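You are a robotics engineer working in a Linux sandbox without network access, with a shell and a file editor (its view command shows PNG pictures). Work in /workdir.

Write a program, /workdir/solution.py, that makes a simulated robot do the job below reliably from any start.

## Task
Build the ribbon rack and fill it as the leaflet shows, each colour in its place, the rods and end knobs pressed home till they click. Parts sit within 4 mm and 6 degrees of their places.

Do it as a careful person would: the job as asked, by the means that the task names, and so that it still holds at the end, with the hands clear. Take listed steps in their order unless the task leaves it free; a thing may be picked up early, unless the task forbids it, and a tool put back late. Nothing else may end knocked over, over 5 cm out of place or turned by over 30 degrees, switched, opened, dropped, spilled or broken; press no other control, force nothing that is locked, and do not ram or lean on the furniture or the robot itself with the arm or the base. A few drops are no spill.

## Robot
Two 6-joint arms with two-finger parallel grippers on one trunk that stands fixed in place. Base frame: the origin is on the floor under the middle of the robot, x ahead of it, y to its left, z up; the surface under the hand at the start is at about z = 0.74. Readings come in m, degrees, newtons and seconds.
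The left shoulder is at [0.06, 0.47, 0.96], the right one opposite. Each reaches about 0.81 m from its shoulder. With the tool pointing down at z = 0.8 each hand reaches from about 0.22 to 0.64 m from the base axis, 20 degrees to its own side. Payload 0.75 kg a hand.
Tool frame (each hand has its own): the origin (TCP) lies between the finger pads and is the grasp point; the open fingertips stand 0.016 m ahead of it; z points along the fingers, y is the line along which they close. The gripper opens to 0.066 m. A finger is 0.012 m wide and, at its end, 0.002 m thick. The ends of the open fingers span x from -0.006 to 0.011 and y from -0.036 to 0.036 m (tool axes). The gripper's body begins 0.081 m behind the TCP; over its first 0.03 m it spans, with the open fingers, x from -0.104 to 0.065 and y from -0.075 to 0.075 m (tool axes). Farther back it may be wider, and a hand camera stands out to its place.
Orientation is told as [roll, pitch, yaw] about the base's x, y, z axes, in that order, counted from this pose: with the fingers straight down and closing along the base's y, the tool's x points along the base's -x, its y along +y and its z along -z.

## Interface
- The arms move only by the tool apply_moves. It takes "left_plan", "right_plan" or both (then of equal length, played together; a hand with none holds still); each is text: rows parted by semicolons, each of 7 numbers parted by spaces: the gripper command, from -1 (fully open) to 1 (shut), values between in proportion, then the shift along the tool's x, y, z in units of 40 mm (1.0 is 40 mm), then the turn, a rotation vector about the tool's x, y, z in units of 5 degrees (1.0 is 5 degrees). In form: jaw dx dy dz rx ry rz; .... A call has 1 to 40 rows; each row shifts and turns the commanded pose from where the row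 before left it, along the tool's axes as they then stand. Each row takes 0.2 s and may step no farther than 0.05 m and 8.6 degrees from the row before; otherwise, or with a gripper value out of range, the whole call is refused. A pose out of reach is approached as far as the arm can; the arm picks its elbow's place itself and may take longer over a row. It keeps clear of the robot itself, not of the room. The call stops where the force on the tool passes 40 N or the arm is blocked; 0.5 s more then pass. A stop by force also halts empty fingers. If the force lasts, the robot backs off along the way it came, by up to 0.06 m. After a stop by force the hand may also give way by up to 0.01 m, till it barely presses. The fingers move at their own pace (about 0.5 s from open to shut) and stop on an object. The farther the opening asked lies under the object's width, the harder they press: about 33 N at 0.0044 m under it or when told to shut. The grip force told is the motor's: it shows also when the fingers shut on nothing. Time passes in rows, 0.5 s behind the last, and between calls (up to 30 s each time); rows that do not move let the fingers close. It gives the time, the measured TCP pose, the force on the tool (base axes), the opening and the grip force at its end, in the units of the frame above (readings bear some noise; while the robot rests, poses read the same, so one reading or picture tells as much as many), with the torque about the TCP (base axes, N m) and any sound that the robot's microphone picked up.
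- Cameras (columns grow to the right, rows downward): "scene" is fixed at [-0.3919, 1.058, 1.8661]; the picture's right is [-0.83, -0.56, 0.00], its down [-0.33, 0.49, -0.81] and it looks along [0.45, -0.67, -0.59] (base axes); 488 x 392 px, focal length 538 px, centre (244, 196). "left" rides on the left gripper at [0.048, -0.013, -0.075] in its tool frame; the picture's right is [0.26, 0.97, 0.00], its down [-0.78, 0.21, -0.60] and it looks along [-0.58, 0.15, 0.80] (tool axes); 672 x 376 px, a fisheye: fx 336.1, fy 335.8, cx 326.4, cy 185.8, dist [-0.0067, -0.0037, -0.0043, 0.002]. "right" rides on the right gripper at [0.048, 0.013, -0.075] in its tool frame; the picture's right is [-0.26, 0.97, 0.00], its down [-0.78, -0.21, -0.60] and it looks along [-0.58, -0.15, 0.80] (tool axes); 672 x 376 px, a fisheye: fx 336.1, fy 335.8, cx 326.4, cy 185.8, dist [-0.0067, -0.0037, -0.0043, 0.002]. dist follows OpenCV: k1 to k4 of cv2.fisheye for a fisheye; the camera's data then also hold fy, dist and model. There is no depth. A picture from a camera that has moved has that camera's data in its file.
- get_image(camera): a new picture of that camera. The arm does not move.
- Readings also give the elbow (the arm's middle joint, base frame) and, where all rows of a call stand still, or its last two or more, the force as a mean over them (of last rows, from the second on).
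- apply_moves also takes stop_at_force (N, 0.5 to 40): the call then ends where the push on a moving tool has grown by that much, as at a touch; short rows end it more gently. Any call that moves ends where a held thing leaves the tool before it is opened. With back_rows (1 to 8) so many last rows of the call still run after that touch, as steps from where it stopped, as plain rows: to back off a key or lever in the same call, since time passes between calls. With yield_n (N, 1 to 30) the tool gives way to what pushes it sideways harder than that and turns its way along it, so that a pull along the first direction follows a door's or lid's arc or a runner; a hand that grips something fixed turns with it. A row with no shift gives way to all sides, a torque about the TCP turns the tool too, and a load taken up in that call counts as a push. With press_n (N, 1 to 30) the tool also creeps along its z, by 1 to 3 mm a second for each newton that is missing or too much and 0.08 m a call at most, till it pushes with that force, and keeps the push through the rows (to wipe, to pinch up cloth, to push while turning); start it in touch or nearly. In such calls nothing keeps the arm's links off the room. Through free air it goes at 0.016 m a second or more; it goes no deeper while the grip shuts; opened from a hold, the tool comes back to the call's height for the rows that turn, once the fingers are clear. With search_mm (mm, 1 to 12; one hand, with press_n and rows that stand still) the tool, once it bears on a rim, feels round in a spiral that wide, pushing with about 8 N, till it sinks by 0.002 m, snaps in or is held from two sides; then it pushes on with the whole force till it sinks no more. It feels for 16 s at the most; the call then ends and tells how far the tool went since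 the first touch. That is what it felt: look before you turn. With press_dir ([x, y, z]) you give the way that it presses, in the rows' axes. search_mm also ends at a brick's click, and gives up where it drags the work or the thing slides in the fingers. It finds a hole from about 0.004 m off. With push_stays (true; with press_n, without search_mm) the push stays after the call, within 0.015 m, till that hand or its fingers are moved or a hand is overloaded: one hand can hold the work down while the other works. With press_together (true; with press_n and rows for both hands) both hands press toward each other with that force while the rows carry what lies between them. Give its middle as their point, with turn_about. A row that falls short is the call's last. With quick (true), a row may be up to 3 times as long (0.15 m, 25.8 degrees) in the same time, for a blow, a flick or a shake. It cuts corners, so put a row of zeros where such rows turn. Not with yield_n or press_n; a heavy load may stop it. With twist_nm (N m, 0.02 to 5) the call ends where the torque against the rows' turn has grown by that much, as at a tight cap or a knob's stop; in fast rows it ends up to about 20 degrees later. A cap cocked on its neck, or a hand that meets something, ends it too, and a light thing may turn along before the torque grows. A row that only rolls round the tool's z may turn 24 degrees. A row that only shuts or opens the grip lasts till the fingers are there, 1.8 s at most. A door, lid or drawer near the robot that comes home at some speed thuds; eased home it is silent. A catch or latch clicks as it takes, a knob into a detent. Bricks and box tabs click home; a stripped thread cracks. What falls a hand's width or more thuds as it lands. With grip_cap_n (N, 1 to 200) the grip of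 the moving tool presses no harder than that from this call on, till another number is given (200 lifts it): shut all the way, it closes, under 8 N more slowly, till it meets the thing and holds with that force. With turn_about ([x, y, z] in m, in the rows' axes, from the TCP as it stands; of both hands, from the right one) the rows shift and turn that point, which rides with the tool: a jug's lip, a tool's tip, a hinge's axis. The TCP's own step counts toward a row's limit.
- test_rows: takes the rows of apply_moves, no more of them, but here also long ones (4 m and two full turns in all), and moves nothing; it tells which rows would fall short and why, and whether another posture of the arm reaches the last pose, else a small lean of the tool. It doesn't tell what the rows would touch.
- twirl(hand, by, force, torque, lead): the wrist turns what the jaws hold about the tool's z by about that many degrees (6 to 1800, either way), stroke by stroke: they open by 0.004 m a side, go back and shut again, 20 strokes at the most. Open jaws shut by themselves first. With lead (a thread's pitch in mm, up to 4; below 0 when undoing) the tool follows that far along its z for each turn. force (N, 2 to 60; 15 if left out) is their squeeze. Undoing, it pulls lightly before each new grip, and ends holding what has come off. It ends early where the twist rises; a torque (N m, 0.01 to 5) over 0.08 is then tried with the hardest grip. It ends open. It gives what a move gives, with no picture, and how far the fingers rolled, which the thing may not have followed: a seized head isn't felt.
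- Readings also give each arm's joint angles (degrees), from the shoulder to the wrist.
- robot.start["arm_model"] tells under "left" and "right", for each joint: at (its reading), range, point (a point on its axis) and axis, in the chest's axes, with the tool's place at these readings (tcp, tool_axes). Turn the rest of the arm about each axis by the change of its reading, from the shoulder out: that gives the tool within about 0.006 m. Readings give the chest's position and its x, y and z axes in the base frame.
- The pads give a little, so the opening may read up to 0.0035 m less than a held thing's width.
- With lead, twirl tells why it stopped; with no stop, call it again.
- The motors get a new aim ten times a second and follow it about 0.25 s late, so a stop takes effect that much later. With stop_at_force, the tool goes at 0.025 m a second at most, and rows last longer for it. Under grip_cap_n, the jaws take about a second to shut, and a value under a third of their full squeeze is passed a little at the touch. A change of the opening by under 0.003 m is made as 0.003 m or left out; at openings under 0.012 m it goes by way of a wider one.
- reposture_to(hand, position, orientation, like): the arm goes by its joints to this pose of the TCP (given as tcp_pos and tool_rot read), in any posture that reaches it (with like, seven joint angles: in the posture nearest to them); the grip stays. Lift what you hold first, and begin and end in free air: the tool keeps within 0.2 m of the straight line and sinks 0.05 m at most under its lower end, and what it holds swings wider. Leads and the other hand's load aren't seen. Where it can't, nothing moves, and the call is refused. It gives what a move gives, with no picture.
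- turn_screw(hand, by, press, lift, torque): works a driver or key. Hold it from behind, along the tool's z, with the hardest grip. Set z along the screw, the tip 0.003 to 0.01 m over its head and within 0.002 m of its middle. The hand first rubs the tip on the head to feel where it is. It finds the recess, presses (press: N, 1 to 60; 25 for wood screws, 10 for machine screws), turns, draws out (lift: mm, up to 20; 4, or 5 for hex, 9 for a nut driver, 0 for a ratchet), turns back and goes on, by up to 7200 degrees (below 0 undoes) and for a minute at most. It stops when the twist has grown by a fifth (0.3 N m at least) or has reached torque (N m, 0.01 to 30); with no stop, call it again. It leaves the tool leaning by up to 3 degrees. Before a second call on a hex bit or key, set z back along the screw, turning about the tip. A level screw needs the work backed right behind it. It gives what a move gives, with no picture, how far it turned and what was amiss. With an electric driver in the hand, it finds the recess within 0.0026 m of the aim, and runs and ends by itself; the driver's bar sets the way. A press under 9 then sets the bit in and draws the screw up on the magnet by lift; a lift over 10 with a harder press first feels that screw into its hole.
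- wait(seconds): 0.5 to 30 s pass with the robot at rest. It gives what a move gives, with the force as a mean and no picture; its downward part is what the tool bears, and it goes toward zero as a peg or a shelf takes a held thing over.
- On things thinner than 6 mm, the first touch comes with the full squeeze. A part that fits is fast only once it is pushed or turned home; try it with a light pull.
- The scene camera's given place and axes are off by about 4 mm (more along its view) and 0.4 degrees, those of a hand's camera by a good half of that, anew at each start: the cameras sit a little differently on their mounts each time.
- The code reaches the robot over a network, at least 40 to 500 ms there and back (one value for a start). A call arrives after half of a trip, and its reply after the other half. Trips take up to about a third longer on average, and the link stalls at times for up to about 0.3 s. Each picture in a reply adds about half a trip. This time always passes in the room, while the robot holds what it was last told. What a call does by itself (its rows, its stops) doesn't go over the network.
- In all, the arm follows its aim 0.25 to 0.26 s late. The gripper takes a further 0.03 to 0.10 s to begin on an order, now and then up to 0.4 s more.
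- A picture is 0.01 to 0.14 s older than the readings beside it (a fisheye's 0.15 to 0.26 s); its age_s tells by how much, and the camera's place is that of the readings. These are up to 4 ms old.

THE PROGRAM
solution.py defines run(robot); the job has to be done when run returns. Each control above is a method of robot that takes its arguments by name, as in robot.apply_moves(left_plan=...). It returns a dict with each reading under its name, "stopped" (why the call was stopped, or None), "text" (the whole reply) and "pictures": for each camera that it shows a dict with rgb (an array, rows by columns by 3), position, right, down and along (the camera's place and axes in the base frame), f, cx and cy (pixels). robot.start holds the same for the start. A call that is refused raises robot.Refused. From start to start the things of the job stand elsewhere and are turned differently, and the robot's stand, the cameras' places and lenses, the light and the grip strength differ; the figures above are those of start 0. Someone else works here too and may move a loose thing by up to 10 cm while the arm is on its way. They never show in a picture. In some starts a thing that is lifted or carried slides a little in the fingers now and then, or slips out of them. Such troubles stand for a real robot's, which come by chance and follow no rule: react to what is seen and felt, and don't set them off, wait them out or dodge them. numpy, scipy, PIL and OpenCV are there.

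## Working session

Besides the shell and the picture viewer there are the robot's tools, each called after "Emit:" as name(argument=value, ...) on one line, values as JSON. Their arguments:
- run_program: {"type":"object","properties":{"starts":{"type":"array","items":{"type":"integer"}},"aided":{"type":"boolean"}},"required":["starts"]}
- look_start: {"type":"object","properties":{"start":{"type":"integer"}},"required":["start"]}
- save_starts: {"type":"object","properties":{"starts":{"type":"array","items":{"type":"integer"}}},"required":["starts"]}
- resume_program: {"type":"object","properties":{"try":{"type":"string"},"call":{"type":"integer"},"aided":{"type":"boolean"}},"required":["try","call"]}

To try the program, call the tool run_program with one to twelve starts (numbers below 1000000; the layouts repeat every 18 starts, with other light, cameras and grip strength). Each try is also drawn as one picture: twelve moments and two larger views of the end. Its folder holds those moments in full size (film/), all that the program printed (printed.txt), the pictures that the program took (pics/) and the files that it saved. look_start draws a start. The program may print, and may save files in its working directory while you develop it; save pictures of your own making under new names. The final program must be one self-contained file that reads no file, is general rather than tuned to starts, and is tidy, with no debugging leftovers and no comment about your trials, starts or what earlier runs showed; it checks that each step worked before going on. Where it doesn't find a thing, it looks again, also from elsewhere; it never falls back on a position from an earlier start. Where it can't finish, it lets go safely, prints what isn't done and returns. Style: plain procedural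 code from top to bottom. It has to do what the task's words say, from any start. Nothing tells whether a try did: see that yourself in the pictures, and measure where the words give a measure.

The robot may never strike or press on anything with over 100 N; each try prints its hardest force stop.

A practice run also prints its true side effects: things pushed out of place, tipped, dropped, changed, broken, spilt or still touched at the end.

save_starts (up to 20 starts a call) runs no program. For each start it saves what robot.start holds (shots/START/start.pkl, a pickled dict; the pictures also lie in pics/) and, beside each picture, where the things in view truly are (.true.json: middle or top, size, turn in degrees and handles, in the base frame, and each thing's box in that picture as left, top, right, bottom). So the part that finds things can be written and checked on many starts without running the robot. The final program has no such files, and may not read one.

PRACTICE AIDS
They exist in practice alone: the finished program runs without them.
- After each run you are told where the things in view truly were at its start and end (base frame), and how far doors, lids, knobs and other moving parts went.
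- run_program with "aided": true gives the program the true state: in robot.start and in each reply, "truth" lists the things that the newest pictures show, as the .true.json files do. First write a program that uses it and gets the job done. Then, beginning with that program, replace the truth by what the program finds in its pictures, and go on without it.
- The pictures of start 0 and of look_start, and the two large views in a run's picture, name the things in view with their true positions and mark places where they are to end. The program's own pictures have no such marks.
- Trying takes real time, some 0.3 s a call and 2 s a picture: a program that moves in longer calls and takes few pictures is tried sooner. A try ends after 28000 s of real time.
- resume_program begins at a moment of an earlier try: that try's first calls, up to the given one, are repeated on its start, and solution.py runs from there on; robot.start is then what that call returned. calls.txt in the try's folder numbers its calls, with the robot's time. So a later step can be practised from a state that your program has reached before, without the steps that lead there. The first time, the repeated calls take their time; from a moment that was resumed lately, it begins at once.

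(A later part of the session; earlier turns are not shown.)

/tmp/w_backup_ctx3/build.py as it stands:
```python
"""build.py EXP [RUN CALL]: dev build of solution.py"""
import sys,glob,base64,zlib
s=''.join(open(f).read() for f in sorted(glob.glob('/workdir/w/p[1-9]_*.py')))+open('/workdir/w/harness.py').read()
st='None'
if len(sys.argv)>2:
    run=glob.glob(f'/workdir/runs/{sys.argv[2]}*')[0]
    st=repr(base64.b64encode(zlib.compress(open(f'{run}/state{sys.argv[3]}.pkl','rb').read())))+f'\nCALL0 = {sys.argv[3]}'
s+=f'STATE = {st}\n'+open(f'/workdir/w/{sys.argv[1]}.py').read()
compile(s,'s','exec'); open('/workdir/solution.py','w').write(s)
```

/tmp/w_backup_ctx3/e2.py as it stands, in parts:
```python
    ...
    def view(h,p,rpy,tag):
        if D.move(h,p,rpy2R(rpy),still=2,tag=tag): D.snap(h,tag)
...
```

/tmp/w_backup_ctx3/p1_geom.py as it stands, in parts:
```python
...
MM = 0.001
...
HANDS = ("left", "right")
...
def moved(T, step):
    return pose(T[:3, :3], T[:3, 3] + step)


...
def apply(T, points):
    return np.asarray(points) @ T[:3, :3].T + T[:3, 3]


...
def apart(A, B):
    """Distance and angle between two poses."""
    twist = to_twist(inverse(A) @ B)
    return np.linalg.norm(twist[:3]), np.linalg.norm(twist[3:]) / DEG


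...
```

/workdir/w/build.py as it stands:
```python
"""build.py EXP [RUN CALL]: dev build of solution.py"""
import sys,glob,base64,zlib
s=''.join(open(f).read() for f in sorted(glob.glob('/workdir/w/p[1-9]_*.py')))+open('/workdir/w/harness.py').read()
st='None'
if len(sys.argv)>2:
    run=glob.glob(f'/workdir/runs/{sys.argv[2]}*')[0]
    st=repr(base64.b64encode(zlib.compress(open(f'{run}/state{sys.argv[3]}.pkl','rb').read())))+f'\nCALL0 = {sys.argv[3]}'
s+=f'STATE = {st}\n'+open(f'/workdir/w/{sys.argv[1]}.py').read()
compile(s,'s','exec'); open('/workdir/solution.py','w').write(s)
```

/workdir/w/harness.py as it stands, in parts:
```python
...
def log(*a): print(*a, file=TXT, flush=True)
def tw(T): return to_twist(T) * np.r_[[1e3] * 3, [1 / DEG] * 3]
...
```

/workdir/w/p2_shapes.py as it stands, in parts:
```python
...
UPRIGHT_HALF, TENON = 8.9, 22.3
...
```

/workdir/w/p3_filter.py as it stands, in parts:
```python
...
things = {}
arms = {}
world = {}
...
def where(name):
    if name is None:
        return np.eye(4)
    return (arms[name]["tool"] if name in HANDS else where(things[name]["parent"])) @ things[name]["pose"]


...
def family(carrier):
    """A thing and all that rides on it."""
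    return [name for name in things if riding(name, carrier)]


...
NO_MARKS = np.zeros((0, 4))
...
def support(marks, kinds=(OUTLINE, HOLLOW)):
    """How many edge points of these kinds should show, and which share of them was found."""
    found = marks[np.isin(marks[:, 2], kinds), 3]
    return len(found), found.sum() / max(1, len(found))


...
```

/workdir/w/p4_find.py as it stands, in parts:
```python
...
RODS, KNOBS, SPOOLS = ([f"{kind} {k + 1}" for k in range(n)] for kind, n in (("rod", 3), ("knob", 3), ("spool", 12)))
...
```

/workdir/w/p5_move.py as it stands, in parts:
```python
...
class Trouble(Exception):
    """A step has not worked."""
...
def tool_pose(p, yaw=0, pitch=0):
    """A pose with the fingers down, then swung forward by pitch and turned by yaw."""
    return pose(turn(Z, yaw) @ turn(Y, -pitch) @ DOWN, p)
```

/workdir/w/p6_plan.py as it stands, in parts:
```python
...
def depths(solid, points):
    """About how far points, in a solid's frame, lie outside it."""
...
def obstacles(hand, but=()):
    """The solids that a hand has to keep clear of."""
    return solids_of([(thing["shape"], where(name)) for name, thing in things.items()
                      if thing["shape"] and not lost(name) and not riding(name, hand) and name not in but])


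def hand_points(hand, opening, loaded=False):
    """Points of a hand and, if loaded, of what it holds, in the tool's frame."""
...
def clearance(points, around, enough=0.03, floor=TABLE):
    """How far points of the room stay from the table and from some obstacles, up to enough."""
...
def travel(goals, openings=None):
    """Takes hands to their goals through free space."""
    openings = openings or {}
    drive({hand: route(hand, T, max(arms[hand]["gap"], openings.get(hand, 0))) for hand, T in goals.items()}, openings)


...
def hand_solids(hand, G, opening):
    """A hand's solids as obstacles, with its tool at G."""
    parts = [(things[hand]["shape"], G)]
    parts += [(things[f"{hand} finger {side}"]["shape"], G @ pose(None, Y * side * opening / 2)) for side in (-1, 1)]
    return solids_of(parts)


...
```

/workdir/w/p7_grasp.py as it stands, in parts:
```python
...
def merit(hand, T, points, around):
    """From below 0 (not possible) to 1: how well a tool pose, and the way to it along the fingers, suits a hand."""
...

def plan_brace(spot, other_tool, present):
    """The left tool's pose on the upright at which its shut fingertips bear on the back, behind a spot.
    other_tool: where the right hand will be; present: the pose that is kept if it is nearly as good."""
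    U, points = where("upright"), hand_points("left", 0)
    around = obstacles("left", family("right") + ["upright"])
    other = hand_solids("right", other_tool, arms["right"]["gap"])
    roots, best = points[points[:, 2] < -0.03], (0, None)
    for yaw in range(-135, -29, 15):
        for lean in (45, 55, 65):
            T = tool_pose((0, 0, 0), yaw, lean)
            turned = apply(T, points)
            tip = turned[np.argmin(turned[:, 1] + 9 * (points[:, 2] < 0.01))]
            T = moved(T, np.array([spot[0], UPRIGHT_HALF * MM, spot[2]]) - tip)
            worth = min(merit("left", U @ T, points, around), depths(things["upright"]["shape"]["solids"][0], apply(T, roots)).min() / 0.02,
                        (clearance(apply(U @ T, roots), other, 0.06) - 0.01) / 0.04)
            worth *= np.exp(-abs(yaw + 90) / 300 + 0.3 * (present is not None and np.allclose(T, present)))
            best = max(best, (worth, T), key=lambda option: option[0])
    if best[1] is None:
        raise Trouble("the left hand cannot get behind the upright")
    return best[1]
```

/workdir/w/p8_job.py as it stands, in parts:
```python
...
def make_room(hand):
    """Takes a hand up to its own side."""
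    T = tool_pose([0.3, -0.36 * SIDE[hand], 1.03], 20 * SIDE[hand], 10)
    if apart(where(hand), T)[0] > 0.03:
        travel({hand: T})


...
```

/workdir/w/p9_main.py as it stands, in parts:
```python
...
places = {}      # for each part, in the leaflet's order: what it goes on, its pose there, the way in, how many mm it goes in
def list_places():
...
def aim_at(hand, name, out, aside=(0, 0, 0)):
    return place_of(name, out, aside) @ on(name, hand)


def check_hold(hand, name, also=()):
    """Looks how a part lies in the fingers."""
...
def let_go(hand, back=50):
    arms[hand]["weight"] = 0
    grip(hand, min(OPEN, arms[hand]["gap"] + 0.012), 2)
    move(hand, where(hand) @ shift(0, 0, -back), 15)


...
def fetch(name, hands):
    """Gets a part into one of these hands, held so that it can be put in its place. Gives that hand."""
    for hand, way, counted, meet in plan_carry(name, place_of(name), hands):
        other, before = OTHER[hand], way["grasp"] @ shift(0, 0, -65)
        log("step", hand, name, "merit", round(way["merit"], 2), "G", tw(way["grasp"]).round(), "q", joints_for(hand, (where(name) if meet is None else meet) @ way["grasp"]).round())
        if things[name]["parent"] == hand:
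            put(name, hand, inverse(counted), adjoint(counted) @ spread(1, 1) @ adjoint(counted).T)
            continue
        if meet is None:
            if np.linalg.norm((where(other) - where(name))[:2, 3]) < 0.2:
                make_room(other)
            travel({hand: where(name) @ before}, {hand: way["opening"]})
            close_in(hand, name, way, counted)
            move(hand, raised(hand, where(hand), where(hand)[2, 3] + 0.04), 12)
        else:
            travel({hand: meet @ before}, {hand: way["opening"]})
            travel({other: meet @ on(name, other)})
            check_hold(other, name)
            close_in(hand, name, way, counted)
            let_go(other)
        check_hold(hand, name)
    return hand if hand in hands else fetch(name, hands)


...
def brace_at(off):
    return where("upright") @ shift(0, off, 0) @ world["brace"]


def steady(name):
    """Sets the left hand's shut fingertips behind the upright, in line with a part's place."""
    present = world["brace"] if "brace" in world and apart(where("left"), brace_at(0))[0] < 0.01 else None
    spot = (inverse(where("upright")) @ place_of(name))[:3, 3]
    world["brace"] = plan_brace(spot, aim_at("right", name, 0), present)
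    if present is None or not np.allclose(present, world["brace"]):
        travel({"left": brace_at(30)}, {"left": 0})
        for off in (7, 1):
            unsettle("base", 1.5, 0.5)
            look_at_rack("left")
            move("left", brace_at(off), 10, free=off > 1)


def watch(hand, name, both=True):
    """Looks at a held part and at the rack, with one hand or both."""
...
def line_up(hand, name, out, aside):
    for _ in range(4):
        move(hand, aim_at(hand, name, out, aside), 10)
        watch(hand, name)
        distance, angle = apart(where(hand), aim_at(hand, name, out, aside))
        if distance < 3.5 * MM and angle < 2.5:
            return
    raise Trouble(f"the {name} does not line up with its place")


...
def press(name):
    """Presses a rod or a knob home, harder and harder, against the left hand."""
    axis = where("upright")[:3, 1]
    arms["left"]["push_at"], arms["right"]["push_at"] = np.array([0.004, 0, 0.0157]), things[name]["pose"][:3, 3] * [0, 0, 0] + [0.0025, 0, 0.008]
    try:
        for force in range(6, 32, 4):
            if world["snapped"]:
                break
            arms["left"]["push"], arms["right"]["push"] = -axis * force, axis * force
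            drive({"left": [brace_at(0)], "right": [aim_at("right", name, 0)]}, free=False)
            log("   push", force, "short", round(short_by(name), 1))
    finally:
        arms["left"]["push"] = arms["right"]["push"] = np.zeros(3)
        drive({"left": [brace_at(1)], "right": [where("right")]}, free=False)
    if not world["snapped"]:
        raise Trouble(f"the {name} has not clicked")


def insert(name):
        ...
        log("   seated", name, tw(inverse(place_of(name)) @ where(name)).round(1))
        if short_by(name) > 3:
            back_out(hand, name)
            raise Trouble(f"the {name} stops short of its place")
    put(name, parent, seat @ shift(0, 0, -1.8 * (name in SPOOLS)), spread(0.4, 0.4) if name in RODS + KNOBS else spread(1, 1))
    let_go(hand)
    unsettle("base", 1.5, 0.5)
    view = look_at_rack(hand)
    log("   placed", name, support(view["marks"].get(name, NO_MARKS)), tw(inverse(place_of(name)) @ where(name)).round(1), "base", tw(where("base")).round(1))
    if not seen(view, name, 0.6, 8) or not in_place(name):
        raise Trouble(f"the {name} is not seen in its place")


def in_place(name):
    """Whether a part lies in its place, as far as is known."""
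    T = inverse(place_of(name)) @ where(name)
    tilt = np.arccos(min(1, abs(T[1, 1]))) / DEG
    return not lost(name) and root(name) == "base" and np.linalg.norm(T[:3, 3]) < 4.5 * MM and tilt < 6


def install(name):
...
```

```bash
cd /workdir; grep -E "step|entered|placed|TROUBLE|STOP|heard|seated" runs/018_start7/log.txt | cut -c1-170; tail -60 runs/018_start7/log.txt | head -24 | cut -c1-200
```

```text
step right spool 6 merit 0.96 G [ -0.  -2.   1. 121. 121. -13.] q [ 17.  29. 109. -16.  47. 120.]
   entered spool 6 8.2 [  0.1 -83.3  -0.4   0.5   0.1  -0.2]
   seated spool 6 [ 0.2 -0.5  0.6  0.   0.1 -0.1]
   placed spool 6 (91, np.float64(0.9010989010989011)) [-0.4  0.  -1.5  0.4  0.   0.1] base [438.9 -93.8 768.1  -0.   -0.   -1.8]
step right spool 11 merit 0.94 G [   0.    2.    1. -121.  121.   13.] q [  -2.   39.   88.   15.   53. -100.]
   entered spool 11 8.2 [  0.4 -65.3   0.9   0.1  -0.1  -0.1]
   seated spool 11 [ 0.8 -0.4  0.3  0.  -0.1  0.1]
   placed spool 11 (90, np.float64(0.9222222222222223)) [ 0.2 -0.4 -1.7  0.4 -0.   0.5] base [438.4 -93.1 768.1  -0.   -0.   -2. ]
step right spool 2 merit 0.77 G [ -0.  -2.   1. 121. 121. -13.] q [ 23.  18. 131. -18.  38. 129.]
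   entered spool 2 8.6 [  0.9 -46.9   0.4  -0.3   0.3  -0. ]
   seated spool 2 [ 1.1  0.3 -0.5  0.1  0.1 -0. ]
   placed spool 2 (91, np.float64(0.967032967032967)) [ 0.3  0.3 -1.9  0.4  0.   0.3] base [439.1 -93.2 768.1  -0.   -0.   -2. ]
step right spool 9 merit 0.85 G [ -0.  -3.   1. 127. 127.   0.] q [ 15.  42.  82.  -0.  56. 107.]
   entered spool 9 8.0 [  0.7 -29.5   0.    0.3  -0.3   0.1]
   seated spool 9 [-0.1  0.2  0.4  0.   0.2 -0.2]
   placed spool 9 (70, np.float64(0.9714285714285714)) [ 0.3  0.7 -2.8  0.7  0.   0. ] base [438.6 -93.6 768.1  -0.   -0.   -2. ]
step right spool 8 merit 0.88 G [ -0.  -3.   1. 127. 127.   0.] q [ -5.  25. 115.   0.  40.  86.]
   entered spool 8 8.3 [ -0.  -11.2   0.5  -0.1  -0.1  -0. ]
   seated spool 8 [-0.1 -0.8  0.6 -0.1  0.1 -0. ]
   placed spool 8 (82, np.float64(0.926829268292683)) [ 0.  -1.  -2.8  0.8 -0.   0.4] base [438.6 -93.2 768.1  -0.   -0.1  -1.9]
step right spool 3 merit 0.66 G [ -0.  -0.   6. 115. 115. -22.] q [ 20.  18. 133. -32.  42. 137.]
   entered spool 3 7.6 [  0.9 -65.4   0.2  -0.2   0.1   0. ]
   seated spool 3 [ 0.9 -0.1  0.5 -0.3  0.1  0.1]
   placed spool 3 (94, np.float64(0.8829787234042553)) [-0.3  0.3 -2.   0.3  0.   0.6] base [438.2 -93.3 768.1  -0.   -0.1  -1.8]
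step right spool 5 merit 0.96 G [ -0.  -2.   1. 121. 121. -13.] q [ 25.  31. 104. -14.  51. 126.]
   entered spool 5 8.1 [  0.3 -46.9   0.7  -0.3  -0.2   0.2]
   seated spool 5 [ 0.2 -0.7 -0.3 -0.2 -0.1 -0.1]
   placed spool 5 (89, np.float64(0.9550561797752809)) [-0.2 -0.2 -2.3  0.2 -0.   0.3] base [438.6 -93.4 768.1  -0.   -0.1  -1.7]
step right spool 4 merit 0.69 G [   0.    2.    2. -115.  115.   22.] q [ -21.   18.  134.   33.   41. -137.]
   entered spool 4 8.1 [ -0.4 -28.9   1.7   0.4  -0.1   0.7]
   seated spool 4 [ 0.1 -1.1  1.   0.   0.   0. ]
   placed spool 4 (99, np.float64(0.8484848484848485)) [-0.5 -1.1 -2.   0.5 -0.  -0.8] base [438.7 -92.9 768.1  -0.   -0.1  -1.7]
step right spool 10 merit 0.94 G [   0.    2.    1. -121.  121.   13.] q [  5.  40.  88.  15.  52. -94.]
   entered spool 10 8.9 [  0.8 -10.1  -0.   -0.4  -0.2   0.2]
   seated spool 10 [-0.1  0.1  0.  -0.1 -0.1 -0.2]
   placed spool 10 (94, np.float64(0.9468085106382979)) [-0.2 -0.  -2.4  0.2  0.  -0.7] base [438.4 -92.8 768.1  -0.   -0.1  -1.7]
step right spool 7 merit 0.87 G [   0.    0.    6. -115.  115.   22.] q [  -8.   27.  114.   31.   46. -120.]
TROUBLE spool 7 the left hand cannot get behind the upright
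step right spool 7 merit 1 G [  -1.    3.    5. -113.  109.   12.] q [ 25. -25. 121.  -1.  74.   5.]
TROUBLE spool 7 the left hand cannot get behind the upright
step right spool 7 merit 1 G [  -1.    3.    5. -113.  109.   12.] q [ 25. -25. 121.  -1.  74.   5.]
TROUBLE spool 7 the left hand cannot get behind the upright
step right spool 7 merit 1 G [  -1.    3.    5. -113.  109.   12.] q [ 25. -25. 121.  -1.  74.   5.]
TROUBLE spool 7 the left hand cannot get behind the upright
step right spool 7 merit 1 G [  -1.    3.    5. -113.  109.   12.] q [ 25. -25. 121.  -1.  74.   5.]
TROUBLE spool 7 the left hand cannot get behind the upright
step right spool 7 merit 1 G [  -1.    3.    5. -113.  109.   12.] q [ 25. -25. 121.  -1.  74.   5.]
TROUBLE spool 7 the left hand cannot get behind the upright
  #423 r see tray:105/1.00 base:60/0.72 up:33/0.97 rod1:8/0.88 rod2:6/0.83 s2:10/0.80 s6:10/0.40 s7:128/0.93 s8:45/0.93 s9:10/0.70 s10:31/0.97 s11:10/0.80 s12:49/1.00
  #424 r t635 n3 at [ 434. -444.  780.] err [-1.7  1.6 -0.4  0.1  0.1  0. ] F [1.6, 0.0, 1.7] gap 65.5 g 0.0
  #425 r t636 n0 at [ 434. -444.  780.] err  F [1.7, -0.8, 5.2] gap 54.4 g 33.4
  #426 r t638 n4 at [ 434. -445.  819.] err [-0.4 -0.5 -0.8 -0.1  0.2 -0.1] F [1.3, -0.5, -2.8] gap 54.4 g 33.0
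  #427 r see tray:68/1.00 base:32/0.72 up:40/1.00 rod1:8/0.75 rod2:7/0.86 s2:11/0.55 s3:7/1.00 s4:8/1.00 s5:7/1.00 s6:11/0.27 s7:107/0.91 s8:50/0.84 s9:9/0.78 s10:47/0.98 s11:11/0.82 s12:34/1.00
== held spool 7 call 427
TROUBLE spool 7 the left hand cannot get behind the upright
  #428 l t644 n16 at [ 299.  361. 1030.] err [-0.8  0.7 -0.3 -0.1 -0.1  0.3] F [4.3, -2.1, 1.2] gap 0.0 g 23.1
  #429 r t647 n10 at [ 300. -361. 1030.] err [ 0.2 -0.7  0.4  0.2 -0.4 -0.1] F [3.2, 0.9, 1.6] gap 54.4 g 33.0
  #430 l t650 n9 at [ 349.   39. 1010.] err [-0.1 -0.7 -1.3  0.1  0.4 -0.1] F [-5.2, 6.2, -3.2] gap 65.9 g 0.1
  #431 l see mat:44/0.95 tray:47/1.00 base:124/0.90 up:116/0.96 rod3:23/0.96 s2:19/1.00 s3:19/1.00 s4:18/1.00 s5:19/0.95 s6:20/1.00 s8:9/1.00 s9:12/0.50 s10:18/1.00 s11:19/1.00 s12:28/0.89
  #432 l t652 n2 at [396.  31. 970.] err [-0.5 -0.7 -0.3  0.3  0.   0.2] F [-5.7, 6.6, -2.4] gap 65.9 g 0.0
  #433 l see mat:19/1.00 tray:64/1.00 base:137/0.93 up:90/0.99 rod3:34/0.97 s2:11/0.91 s3:19/1.00 s4:20/1.00 s5:22/0.91 s6:14/1.00 s8:11/1.00 s9:10/0.50 s10:22/1.00 s11:12/1.00 s12:30/0.93
step right spool 7 merit 1 G [  -1.    3.    5. -113.  109.   12.] q [ 25. -25. 121.  -1.  74.   5.]
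== held spool 7 call 433
TROUBLE spool 7 the left hand cannot get behind the upright
  #434 l t656 n10 at [ 299.  360. 1030.] err [-1.2  0.2  0.5  0.1 -0.2 -0.2] F [3.9, -2.5, 2.6] gap 65.9 g 0.0
  #435 l t659 n9 at [ 350.   41. 1012.] err [ 0.3  0.6  0.2  0.1  0.4 -0. ] F [-4.9, 7.4, -3.2] gap 65.9 g 0.1
  #436 l see mat:45/0.93 tray:46/1.00 base:125/0.90 up:115/0.96 rod3:23/1.00 s2:17/1.00 s3:19/1.00 s4:16/1.00 s5:19/0.95 s6:20/1.00 s8:8/1.00 s9:10/0.60 s10:18/1.00 s11:19/1.00 s12:28/0.86
  #437 l t661 n2 at [397.  31. 972.] err [ 0.7 -0.6  1.1  0.3  0.2  0.3] F [-6.9, 7.2, -1.1] gap 65.9 g 0.1
  #438 l see mat:19/1.00 tray:63/1.00 base:137/0.94 up:91/0.98 rod3:34/0.97 s2:11/0.73 s3:19/1.00 s4:20/1.00 s5:22/0.95 s6:15/1.00 s8:11/0.91 s9:10/0.60 s10:22/1.00 s11:11/1.00 s12:30/0.90
step right spool 7 merit 1 G [  -1.    3.    5. -113.  109.   12.] q [ 25. -25. 121.  -1.  74.   5.]
== held spool 7 call 438
TROUBLE spool 7 the left hand cannot get behind the upright
```

View /workdir/runs/018_start7/film.png

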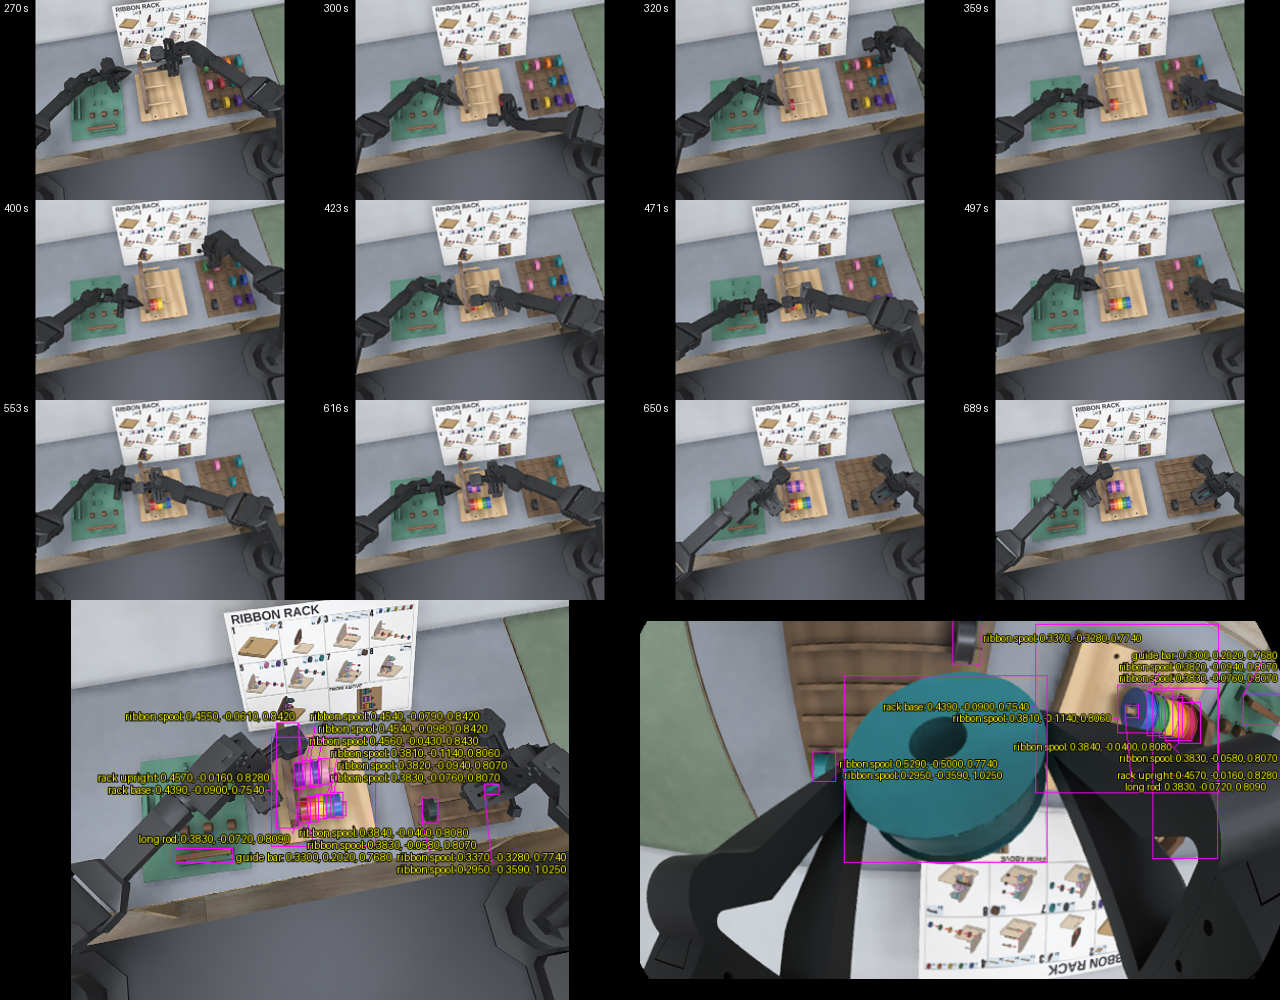

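```bash
cd /workdir/w; python3 - <<'E'
s=open('p7_grasp.py').read()
a=s.index('def plan_brace')
s=s[:a]+'''def plan_brace(spot, other_tool, present):
    """The left tool's pose on the upright at which its shut fingertips bear on the back, at or near a spot.
    other_tool: where the right hand will be; present: the pose that is kept if it is nearly as good."""
    U, points = where("upright"), hand_points("left", 0)
    around = obstacles("left", family("right") + ["upright"])
    other = hand_solids("right", other_tool, arms["right"]["gap"])
    plate, roots, best = things["upright"]["shape"]["solids"][0], points[points[:, 2] < -0.03], (0, None)
    for lower in (0, 0.02, 0.04, 0.06):
        for yaw in range(-135, -29, 15):
            for lean in (45, 55, 65, 75):
                T = tool_pose((0, 0, 0), yaw, lean)
                turned = apply(T, points)
                tip = turned[np.argmin(turned[:, 1] + 9 * (points[:, 2] < 0.01))]
                T = moved(T, np.array([spot[0], UPRIGHT_HALF * MM, spot[2] - lower]) - tip)
                most = np.exp(-abs(yaw + 90) / 300 - lower / 0.04 + 0.3 * (present is not None and apart(T, present) < (MM, 1)))
                if most > best[0] and spot[2] - lower > 0.025:
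                    worth = min(merit("left", U @ T, points, around), depths(plate, apply(T, roots)).min() / 0.02,
                                (clearance(apply(U @ T, roots), other, 0.06) - 0.01) / 0.03)
                    best = max(best, (most * worth, T), key=lambda option: option[0])
    if best[1] is None:
        raise Trouble("the left hand cannot get behind the upright")
    return best[1]
'''
s=s.replace("(present is not None and apart(T, present) < (MM, 1))","np.allclose(T, present)").replace("present: the pose that is kept","present: a pose that is kept")
open('p7_grasp.py','w').write(s)
s=open('p9_main.py').read()
a=s.index('    present = world["brace"]'); b=s.index('        travel({"left": brace_at(30)}')
s=s[:a]+'''    present = world["brace"] if "brace" in world and apart(where("left"), brace_at(0))[0] < 0.01 else np.eye(4)
    parent, seat = places[name][:2]
    spot = (seat if parent == "upright" else places[parent][1])[:3, 3]
    world["brace"] = plan_brace(spot, aim_at("right", name, 0), present)
    log("   brace", tw(world["brace"]).round())
    if not np.allclose(present, world["brace"]):
'''+s[b:]
s=s.replace('''            let_go(other)
        check_hold(hand, name)
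''','''            let_go(other)
''')
s=s.replace('''        watch(hand, name)
        distance''','''        watch(hand, name, name not in SPOOLS)
        distance''')
s=s.replace('''things[name]["pose"][:3, 3] * [0, 0, 0] + [0.0025, 0, 0.008]''','''np.array([0.0025, 0, 0.008])''')
s=s.replace('''support(view["marks"].get(name, NO_MARKS)), tw''','''"%d/%.2f" % support(view["marks"].get(name, NO_MARKS)), tw''')
open('p9_main.py','w').write(s)
E
cat > x11.py <<'E'
def main():
    list_places()
    for name in list(places):
        if not in_place(name): install(name)
    for hand in HANDS: make_room(hand)
E
python3 build.py x11 018 427
```

```text
(no output)
```

Emit:
resume_program(try="018_start7", call=427)

```text
start 7: the program ran to its end; ended at 1090 s after 287 calls; force stops 0; side effects: none; picture: runs/019_start7/film.png
truly, at the start (base frame, m): rack base middle [0.439, -0.089, 0.754], turned -92.0 degrees; rack upright middle [0.447, 0.315, 0.828], turned -3.0 degrees; ribbon spool middle [0.437, -0.386, 0.774], turned -1.0 degrees; ribbon spool middle [0.534, -0.444, 0.774], turned -1.0 degrees; ribbon spool middle [0.339, -0.384, 0.774], turned -1.0 degrees; ribbon spool middle [0.536, -0.332, 0.774], turned -1.0 degrees; ribbon spool middle [0.435, -0.498, 0.774], turned -1.0 degrees; ribbon spool middle [0.338, -0.44, 0.774], turned -1.0 degrees; ribbon spool middle [0.535, -0.388, 0.774], turned -1.0 degrees; ribbon spool middle [0.337, -0.496, 0.774], turned -1.0 degrees; ribbon spool middle [0.438, -0.33, 0.774], turned -1.0 degrees; ribbon spool middle [0.533, -0.5, 0.774], turned -1.0 degrees; ribbon spool middle [0.34, -0.328, 0.774], turned -1.0 degrees; ribbon spool middle [0.436, -0.442, 0.774], turned -1.0 degrees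; guide bar middle [0.329, 0.202, 0.768], turned -93.0 degrees; long rod middle [0.56, 0.195, 0.762], turned -3.0 degrees
truly, at the end (base frame, m): rack base middle [0.439, -0.089, 0.754], turned -92.0 degrees; rack upright middle [0.457, -0.016, 0.828], turned -2.0 degrees; ribbon spool middle [0.384, -0.039, 0.807], turned 177.0 degrees; ribbon spool middle [0.383, -0.057, 0.807], turned -2.0 degrees; ribbon spool middle [0.383, -0.076, 0.807], turned 177.0 degrees; ribbon spool middle [0.382, -0.094, 0.807], turned 178.0 degrees; ribbon spool middle [0.381, -0.114, 0.806], turned 178.0 degrees; ribbon spool middle [0.457, -0.043, 0.842], turned 178.0 degrees; ribbon spool middle [0.454, -0.097, 0.842], turned -2.0 degrees; ribbon spool middle [0.454, -0.079, 0.842], turned -2.0 degrees; ribbon spool middle [0.456, -0.061, 0.842], turned 178.0 degrees; ribbon spool middle [0.527, -0.083, 0.877], turned 178.0 degrees; ribbon spool middle [0.528, -0.065, 0.877], turned 177.0 degrees; ribbon spool middle [0.528, -0.047, 0.877], turned -2.0 degrees; guide bar middle [0.334, -0.095, 0.776], turned -92.0 degrees; long rod middle [0.383, -0.071, 0.809], turned -16.0 degrees
knob 3: the knob 3 is not where it was
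bar: a move was stopped: stopped in row 15 (left hand): the arm was blocked (arm near the other arm); the commanded pose is now the measured one
bar: the bar does not line up with its place
bar: the bar does not line up with its place
bar: the bar does not line up with its place
calls 714 real 548
```

```bash
cd /workdir; ls; ls w runs; wc -l w/p*.py w/harness.py w/build.py; grep -E "==|step|brace|entered|push|seated|placed|TROUBLE|STOP|heard" runs/019_start7/log.txt | cut -c1-220 | tail -120
```

```text
pics
runs
shots
solution.py
start0
w
runs:
002_start1
003_start0
004_start7
005_start13
005_start17
005_start2
005_start4
005_start6
005_start7
006_start7
007_start7
008_start7
009_start7
010_start4
010_start7
011_start7
012_start7
013_start7
014_start7
015_start7
016_start7
017_start7
018_start7
019_start7

w:
a.png
b.png
ba.py
ba7.pkl
build.py
c.png
crop.py
dev.py
e2.py
e3.py
fing.py
geo.py
harness.py
j.py
j2.py
k.py
k2.py
k3.py
kin.py
lay.py
mont.py
mounts.pkl
off.py
ov.py
p1_geom.py
p2_shapes.py
p3_filter.py
p4_find.py
p5_move.py
p6_plan.py
p7_grasp.py
p8_job.py
p9_main.py
plot.py
sh.py
show.py
t1.py
t2.py
t3.py
t4.py
t5.py
t6.py
t7.py
t8.py
t9.py
vis0.py
x1.py
x10.py
x11.py
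x2.py
x3.py
x4.py
x5.py
x6.py
x7.py
x8.py
x9.py
   154 w/p1_geom.py
   186 w/p2_shapes.py
   493 w/p3_filter.py
   249 w/p4_find.py
   184 w/p5_move.py
   136 w/p6_plan.py
   145 w/p7_grasp.py
   189 w/p8_job.py
   248 w/p9_main.py
    13 w/plot.py
    64 w/harness.py
     9 w/build.py
  2070 total
step right spool 7 merit 1 G [  -1.    3.    5. -113.  109.   12.] q [  -7.   22.  114.   28.   51. -116.]
== held spool 7 call 427
   brace [ 72.  24. 115.  80.  80. -62.]
   entered spool 7 8.5 [  0.5 -46.   -0.2  -0.3  -0.   -0. ]
   seated spool 7 [ 0.  -0.4 -0.7 -0.   0.2  0.1]
   placed spool 7 97/0.88 [-0.1 -0.5 -1.6  0.4  0.   0.5] base [438.7 -93.1 768.1  -0.   -0.1  -1.6]
== done spool 7 call 442
step right spool 1 merit 0.88 G [ -0.  -2.   1. 121. 121. -13.] q [ 32.  21. 125. -15.  42. 135.]
== held spool 1 call 449
   brace [ 72.  24. 115.  80.  80. -62.]
   entered spool 1 6.9 [  0.3 -29.6  -0.4   0.   -0.    0.1]
   seated spool 1 [-0.2 -1.4 -1.2 -0.4  0.1 -0.2]
   placed spool 1 84/0.80 [ 0.3 -0.7 -2.6 -0.  -0.   0.1] base [438.7 -93.7 768.1  -0.   -0.1  -1.6]
== done spool 1 call 459
step right spool 12 merit 0.95 G [ -0.  -2.   1. 121. 121. -13.] q [  1.  39.  89. -15.  53. 101.]
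== held spool 12 call 466
   brace [ 72.  24. 115.  80.  80. -62.]
   entered spool 12 8.7 [ 1.2 -9.8  0.4 -0.  -0.3 -0.1]
   seated spool 12 [ 0.7 -0.4  0.6 -0.  -0.3 -0.1]
   placed spool 12 99/0.92 [ 0.2  0.2 -2.2  0.  -0.  -0. ] base [438.6 -93.7 768.1  -0.   -0.1  -1.6]
== done spool 12 call 476
step left knob 1 merit 0.53 G [ -0.   3.  10. 107. 107. -34.] q [  18.   31.  118.   61.   39. -126.]
step right knob 1 merit 0.71 G [ -9.  -8.   2. -89.  39. -24.] q [  46.   24.   78.   34.   53. -119.]
== held knob 1 call 493
   brace [-72.  23.  50.  94.  94. -49.]
   entered knob 1 1.1 [ 1.2 -8.9 -2.5 -0.5  0.2 -0.1]
   entered knob 1 9.1 [ 0.2 -0.9  0.3 -1.   0.1 -0.1]
   push 6 short 0.8
  #515   heard: snap
   push 10 short 0.0
   placed knob 1 38/0.89 [-0.  -0.   0.1  0.  -0.   0. ] base [438.6 -92.  768.1  -0.   -0.1  -2. ]
== done knob 1 call 519
step left knob 2 merit 0.47 G [ -0.   3.  10. 107. 107. -34.] q [  26.   32.  114.   62.   37. -120.]
step right knob 2 merit 0.71 G [ -9.  -8.   2. -89.  39. -24.] q [  46.   24.   78.   34.   53. -119.]
== held knob 2 call 536
   brace [ -0.  21.  87. 101. 101. -42.]
   entered knob 2 2.4 [ 1.7 -7.6  0.1 -0.5 -0.2 -0.3]
   entered knob 2 2.3 [ 2.2 -7.7 -0.3 -0.2 -0.2  0.2]
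   entered knob 2 7.9 [ 0.4 -2.1  0.7  0.3  0.1  0. ]
   push 6 short 1.5
   push 10 short 1.0
  #561   heard: snap
   push 14 short 0.1
   placed knob 2 38/0.87 [ 0.1  0.4  0.3 -0.1 -0.  -0. ] base [439.2 -90.7 768.1  -0.   -0.1  -2. ]
== done knob 2 call 565
step left knob 3 merit 0.46 G [ -0.   3.  10. 107. 107. -34.] q [  33.   35.  107.   61.   34. -111.]
TROUBLE knob 3 the knob 3 is not where it was
step left knob 3 merit 0.45 G [ -0.   3.  10. 107. 107. -34.] q [  33.   35.  107.   61.   34. -111.]
step right knob 3 merit 0.71 G [ -8.  -8.   3. -92.  47. -16.] q [  46.   24.   75.   31.   56. -109.]
== held knob 3 call 596
   brace [ 69.  22. 120.  80. 104. -41.]
   entered knob 3 9.0 [ 0.5 -1.   0.1 -0.4 -0.1 -0.1]
   push 6 short 0.4
  #610   heard: snap
   push 10 short -0.4
   placed knob 3 38/0.79 [-0.2  0.3  0.3 -0.1  0.  -0.1] base [439.5 -90.9 768.1  -0.1  -0.1  -1.8]
== done knob 3 call 614
step right bar merit 0.37 G [  -0.  -53.    8. -104.  104.   38.] q [ 62.  57.  59.  33.  31. -49.]
== held bar call 621
  #622 STOP stopped in row 15 (left hand): the arm was blocked (arm near the other arm); the commanded pose is now the measured one
TROUBLE bar a move was stopped: stopped in row 15 (left hand): the arm was blocked (arm near the other arm); the commanded pose is now the measured one
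step right bar merit 1 G [  -0.  -53.    8. -104.  104.   38.] q [ 27. -24. 121.  -3.  74.   7.]
== held bar call 628
TROUBLE bar the bar does not line up with its place
step right bar merit 1 G [   1.  -51.    7. -102.  102.   45.] q [ 26. -24. 120.  -2.  75.   7.]
== held bar call 651
TROUBLE bar the bar does not line up with its place
step right bar merit 1 G [   2.  -51.    7. -102.  102.   45.] q [ 26. -24. 120.  -2.  74.   7.]
== held bar call 674
TROUBLE bar the bar does not line up with its place
step right bar merit 1 G [   2.  -51.    7. -102.  102.   46.] q [ 26. -24. 120.  -1.  75.   6.]
== held bar call 697
   entered bar 9.3 [ 1.2  0.5  0.7 -0.3 -0.1 -0.4]
   seated bar [ 0.9 -0.4 -0.   0.2 -0.2 -0.1]
   placed bar 66/0.85 [ 0.3  0.3 -0.5 -0.8 -0.4  0.1] base [438.3 -91.5 768.1  -0.1  -0.1  -1.9]
== done bar call 712
== end call 714
```

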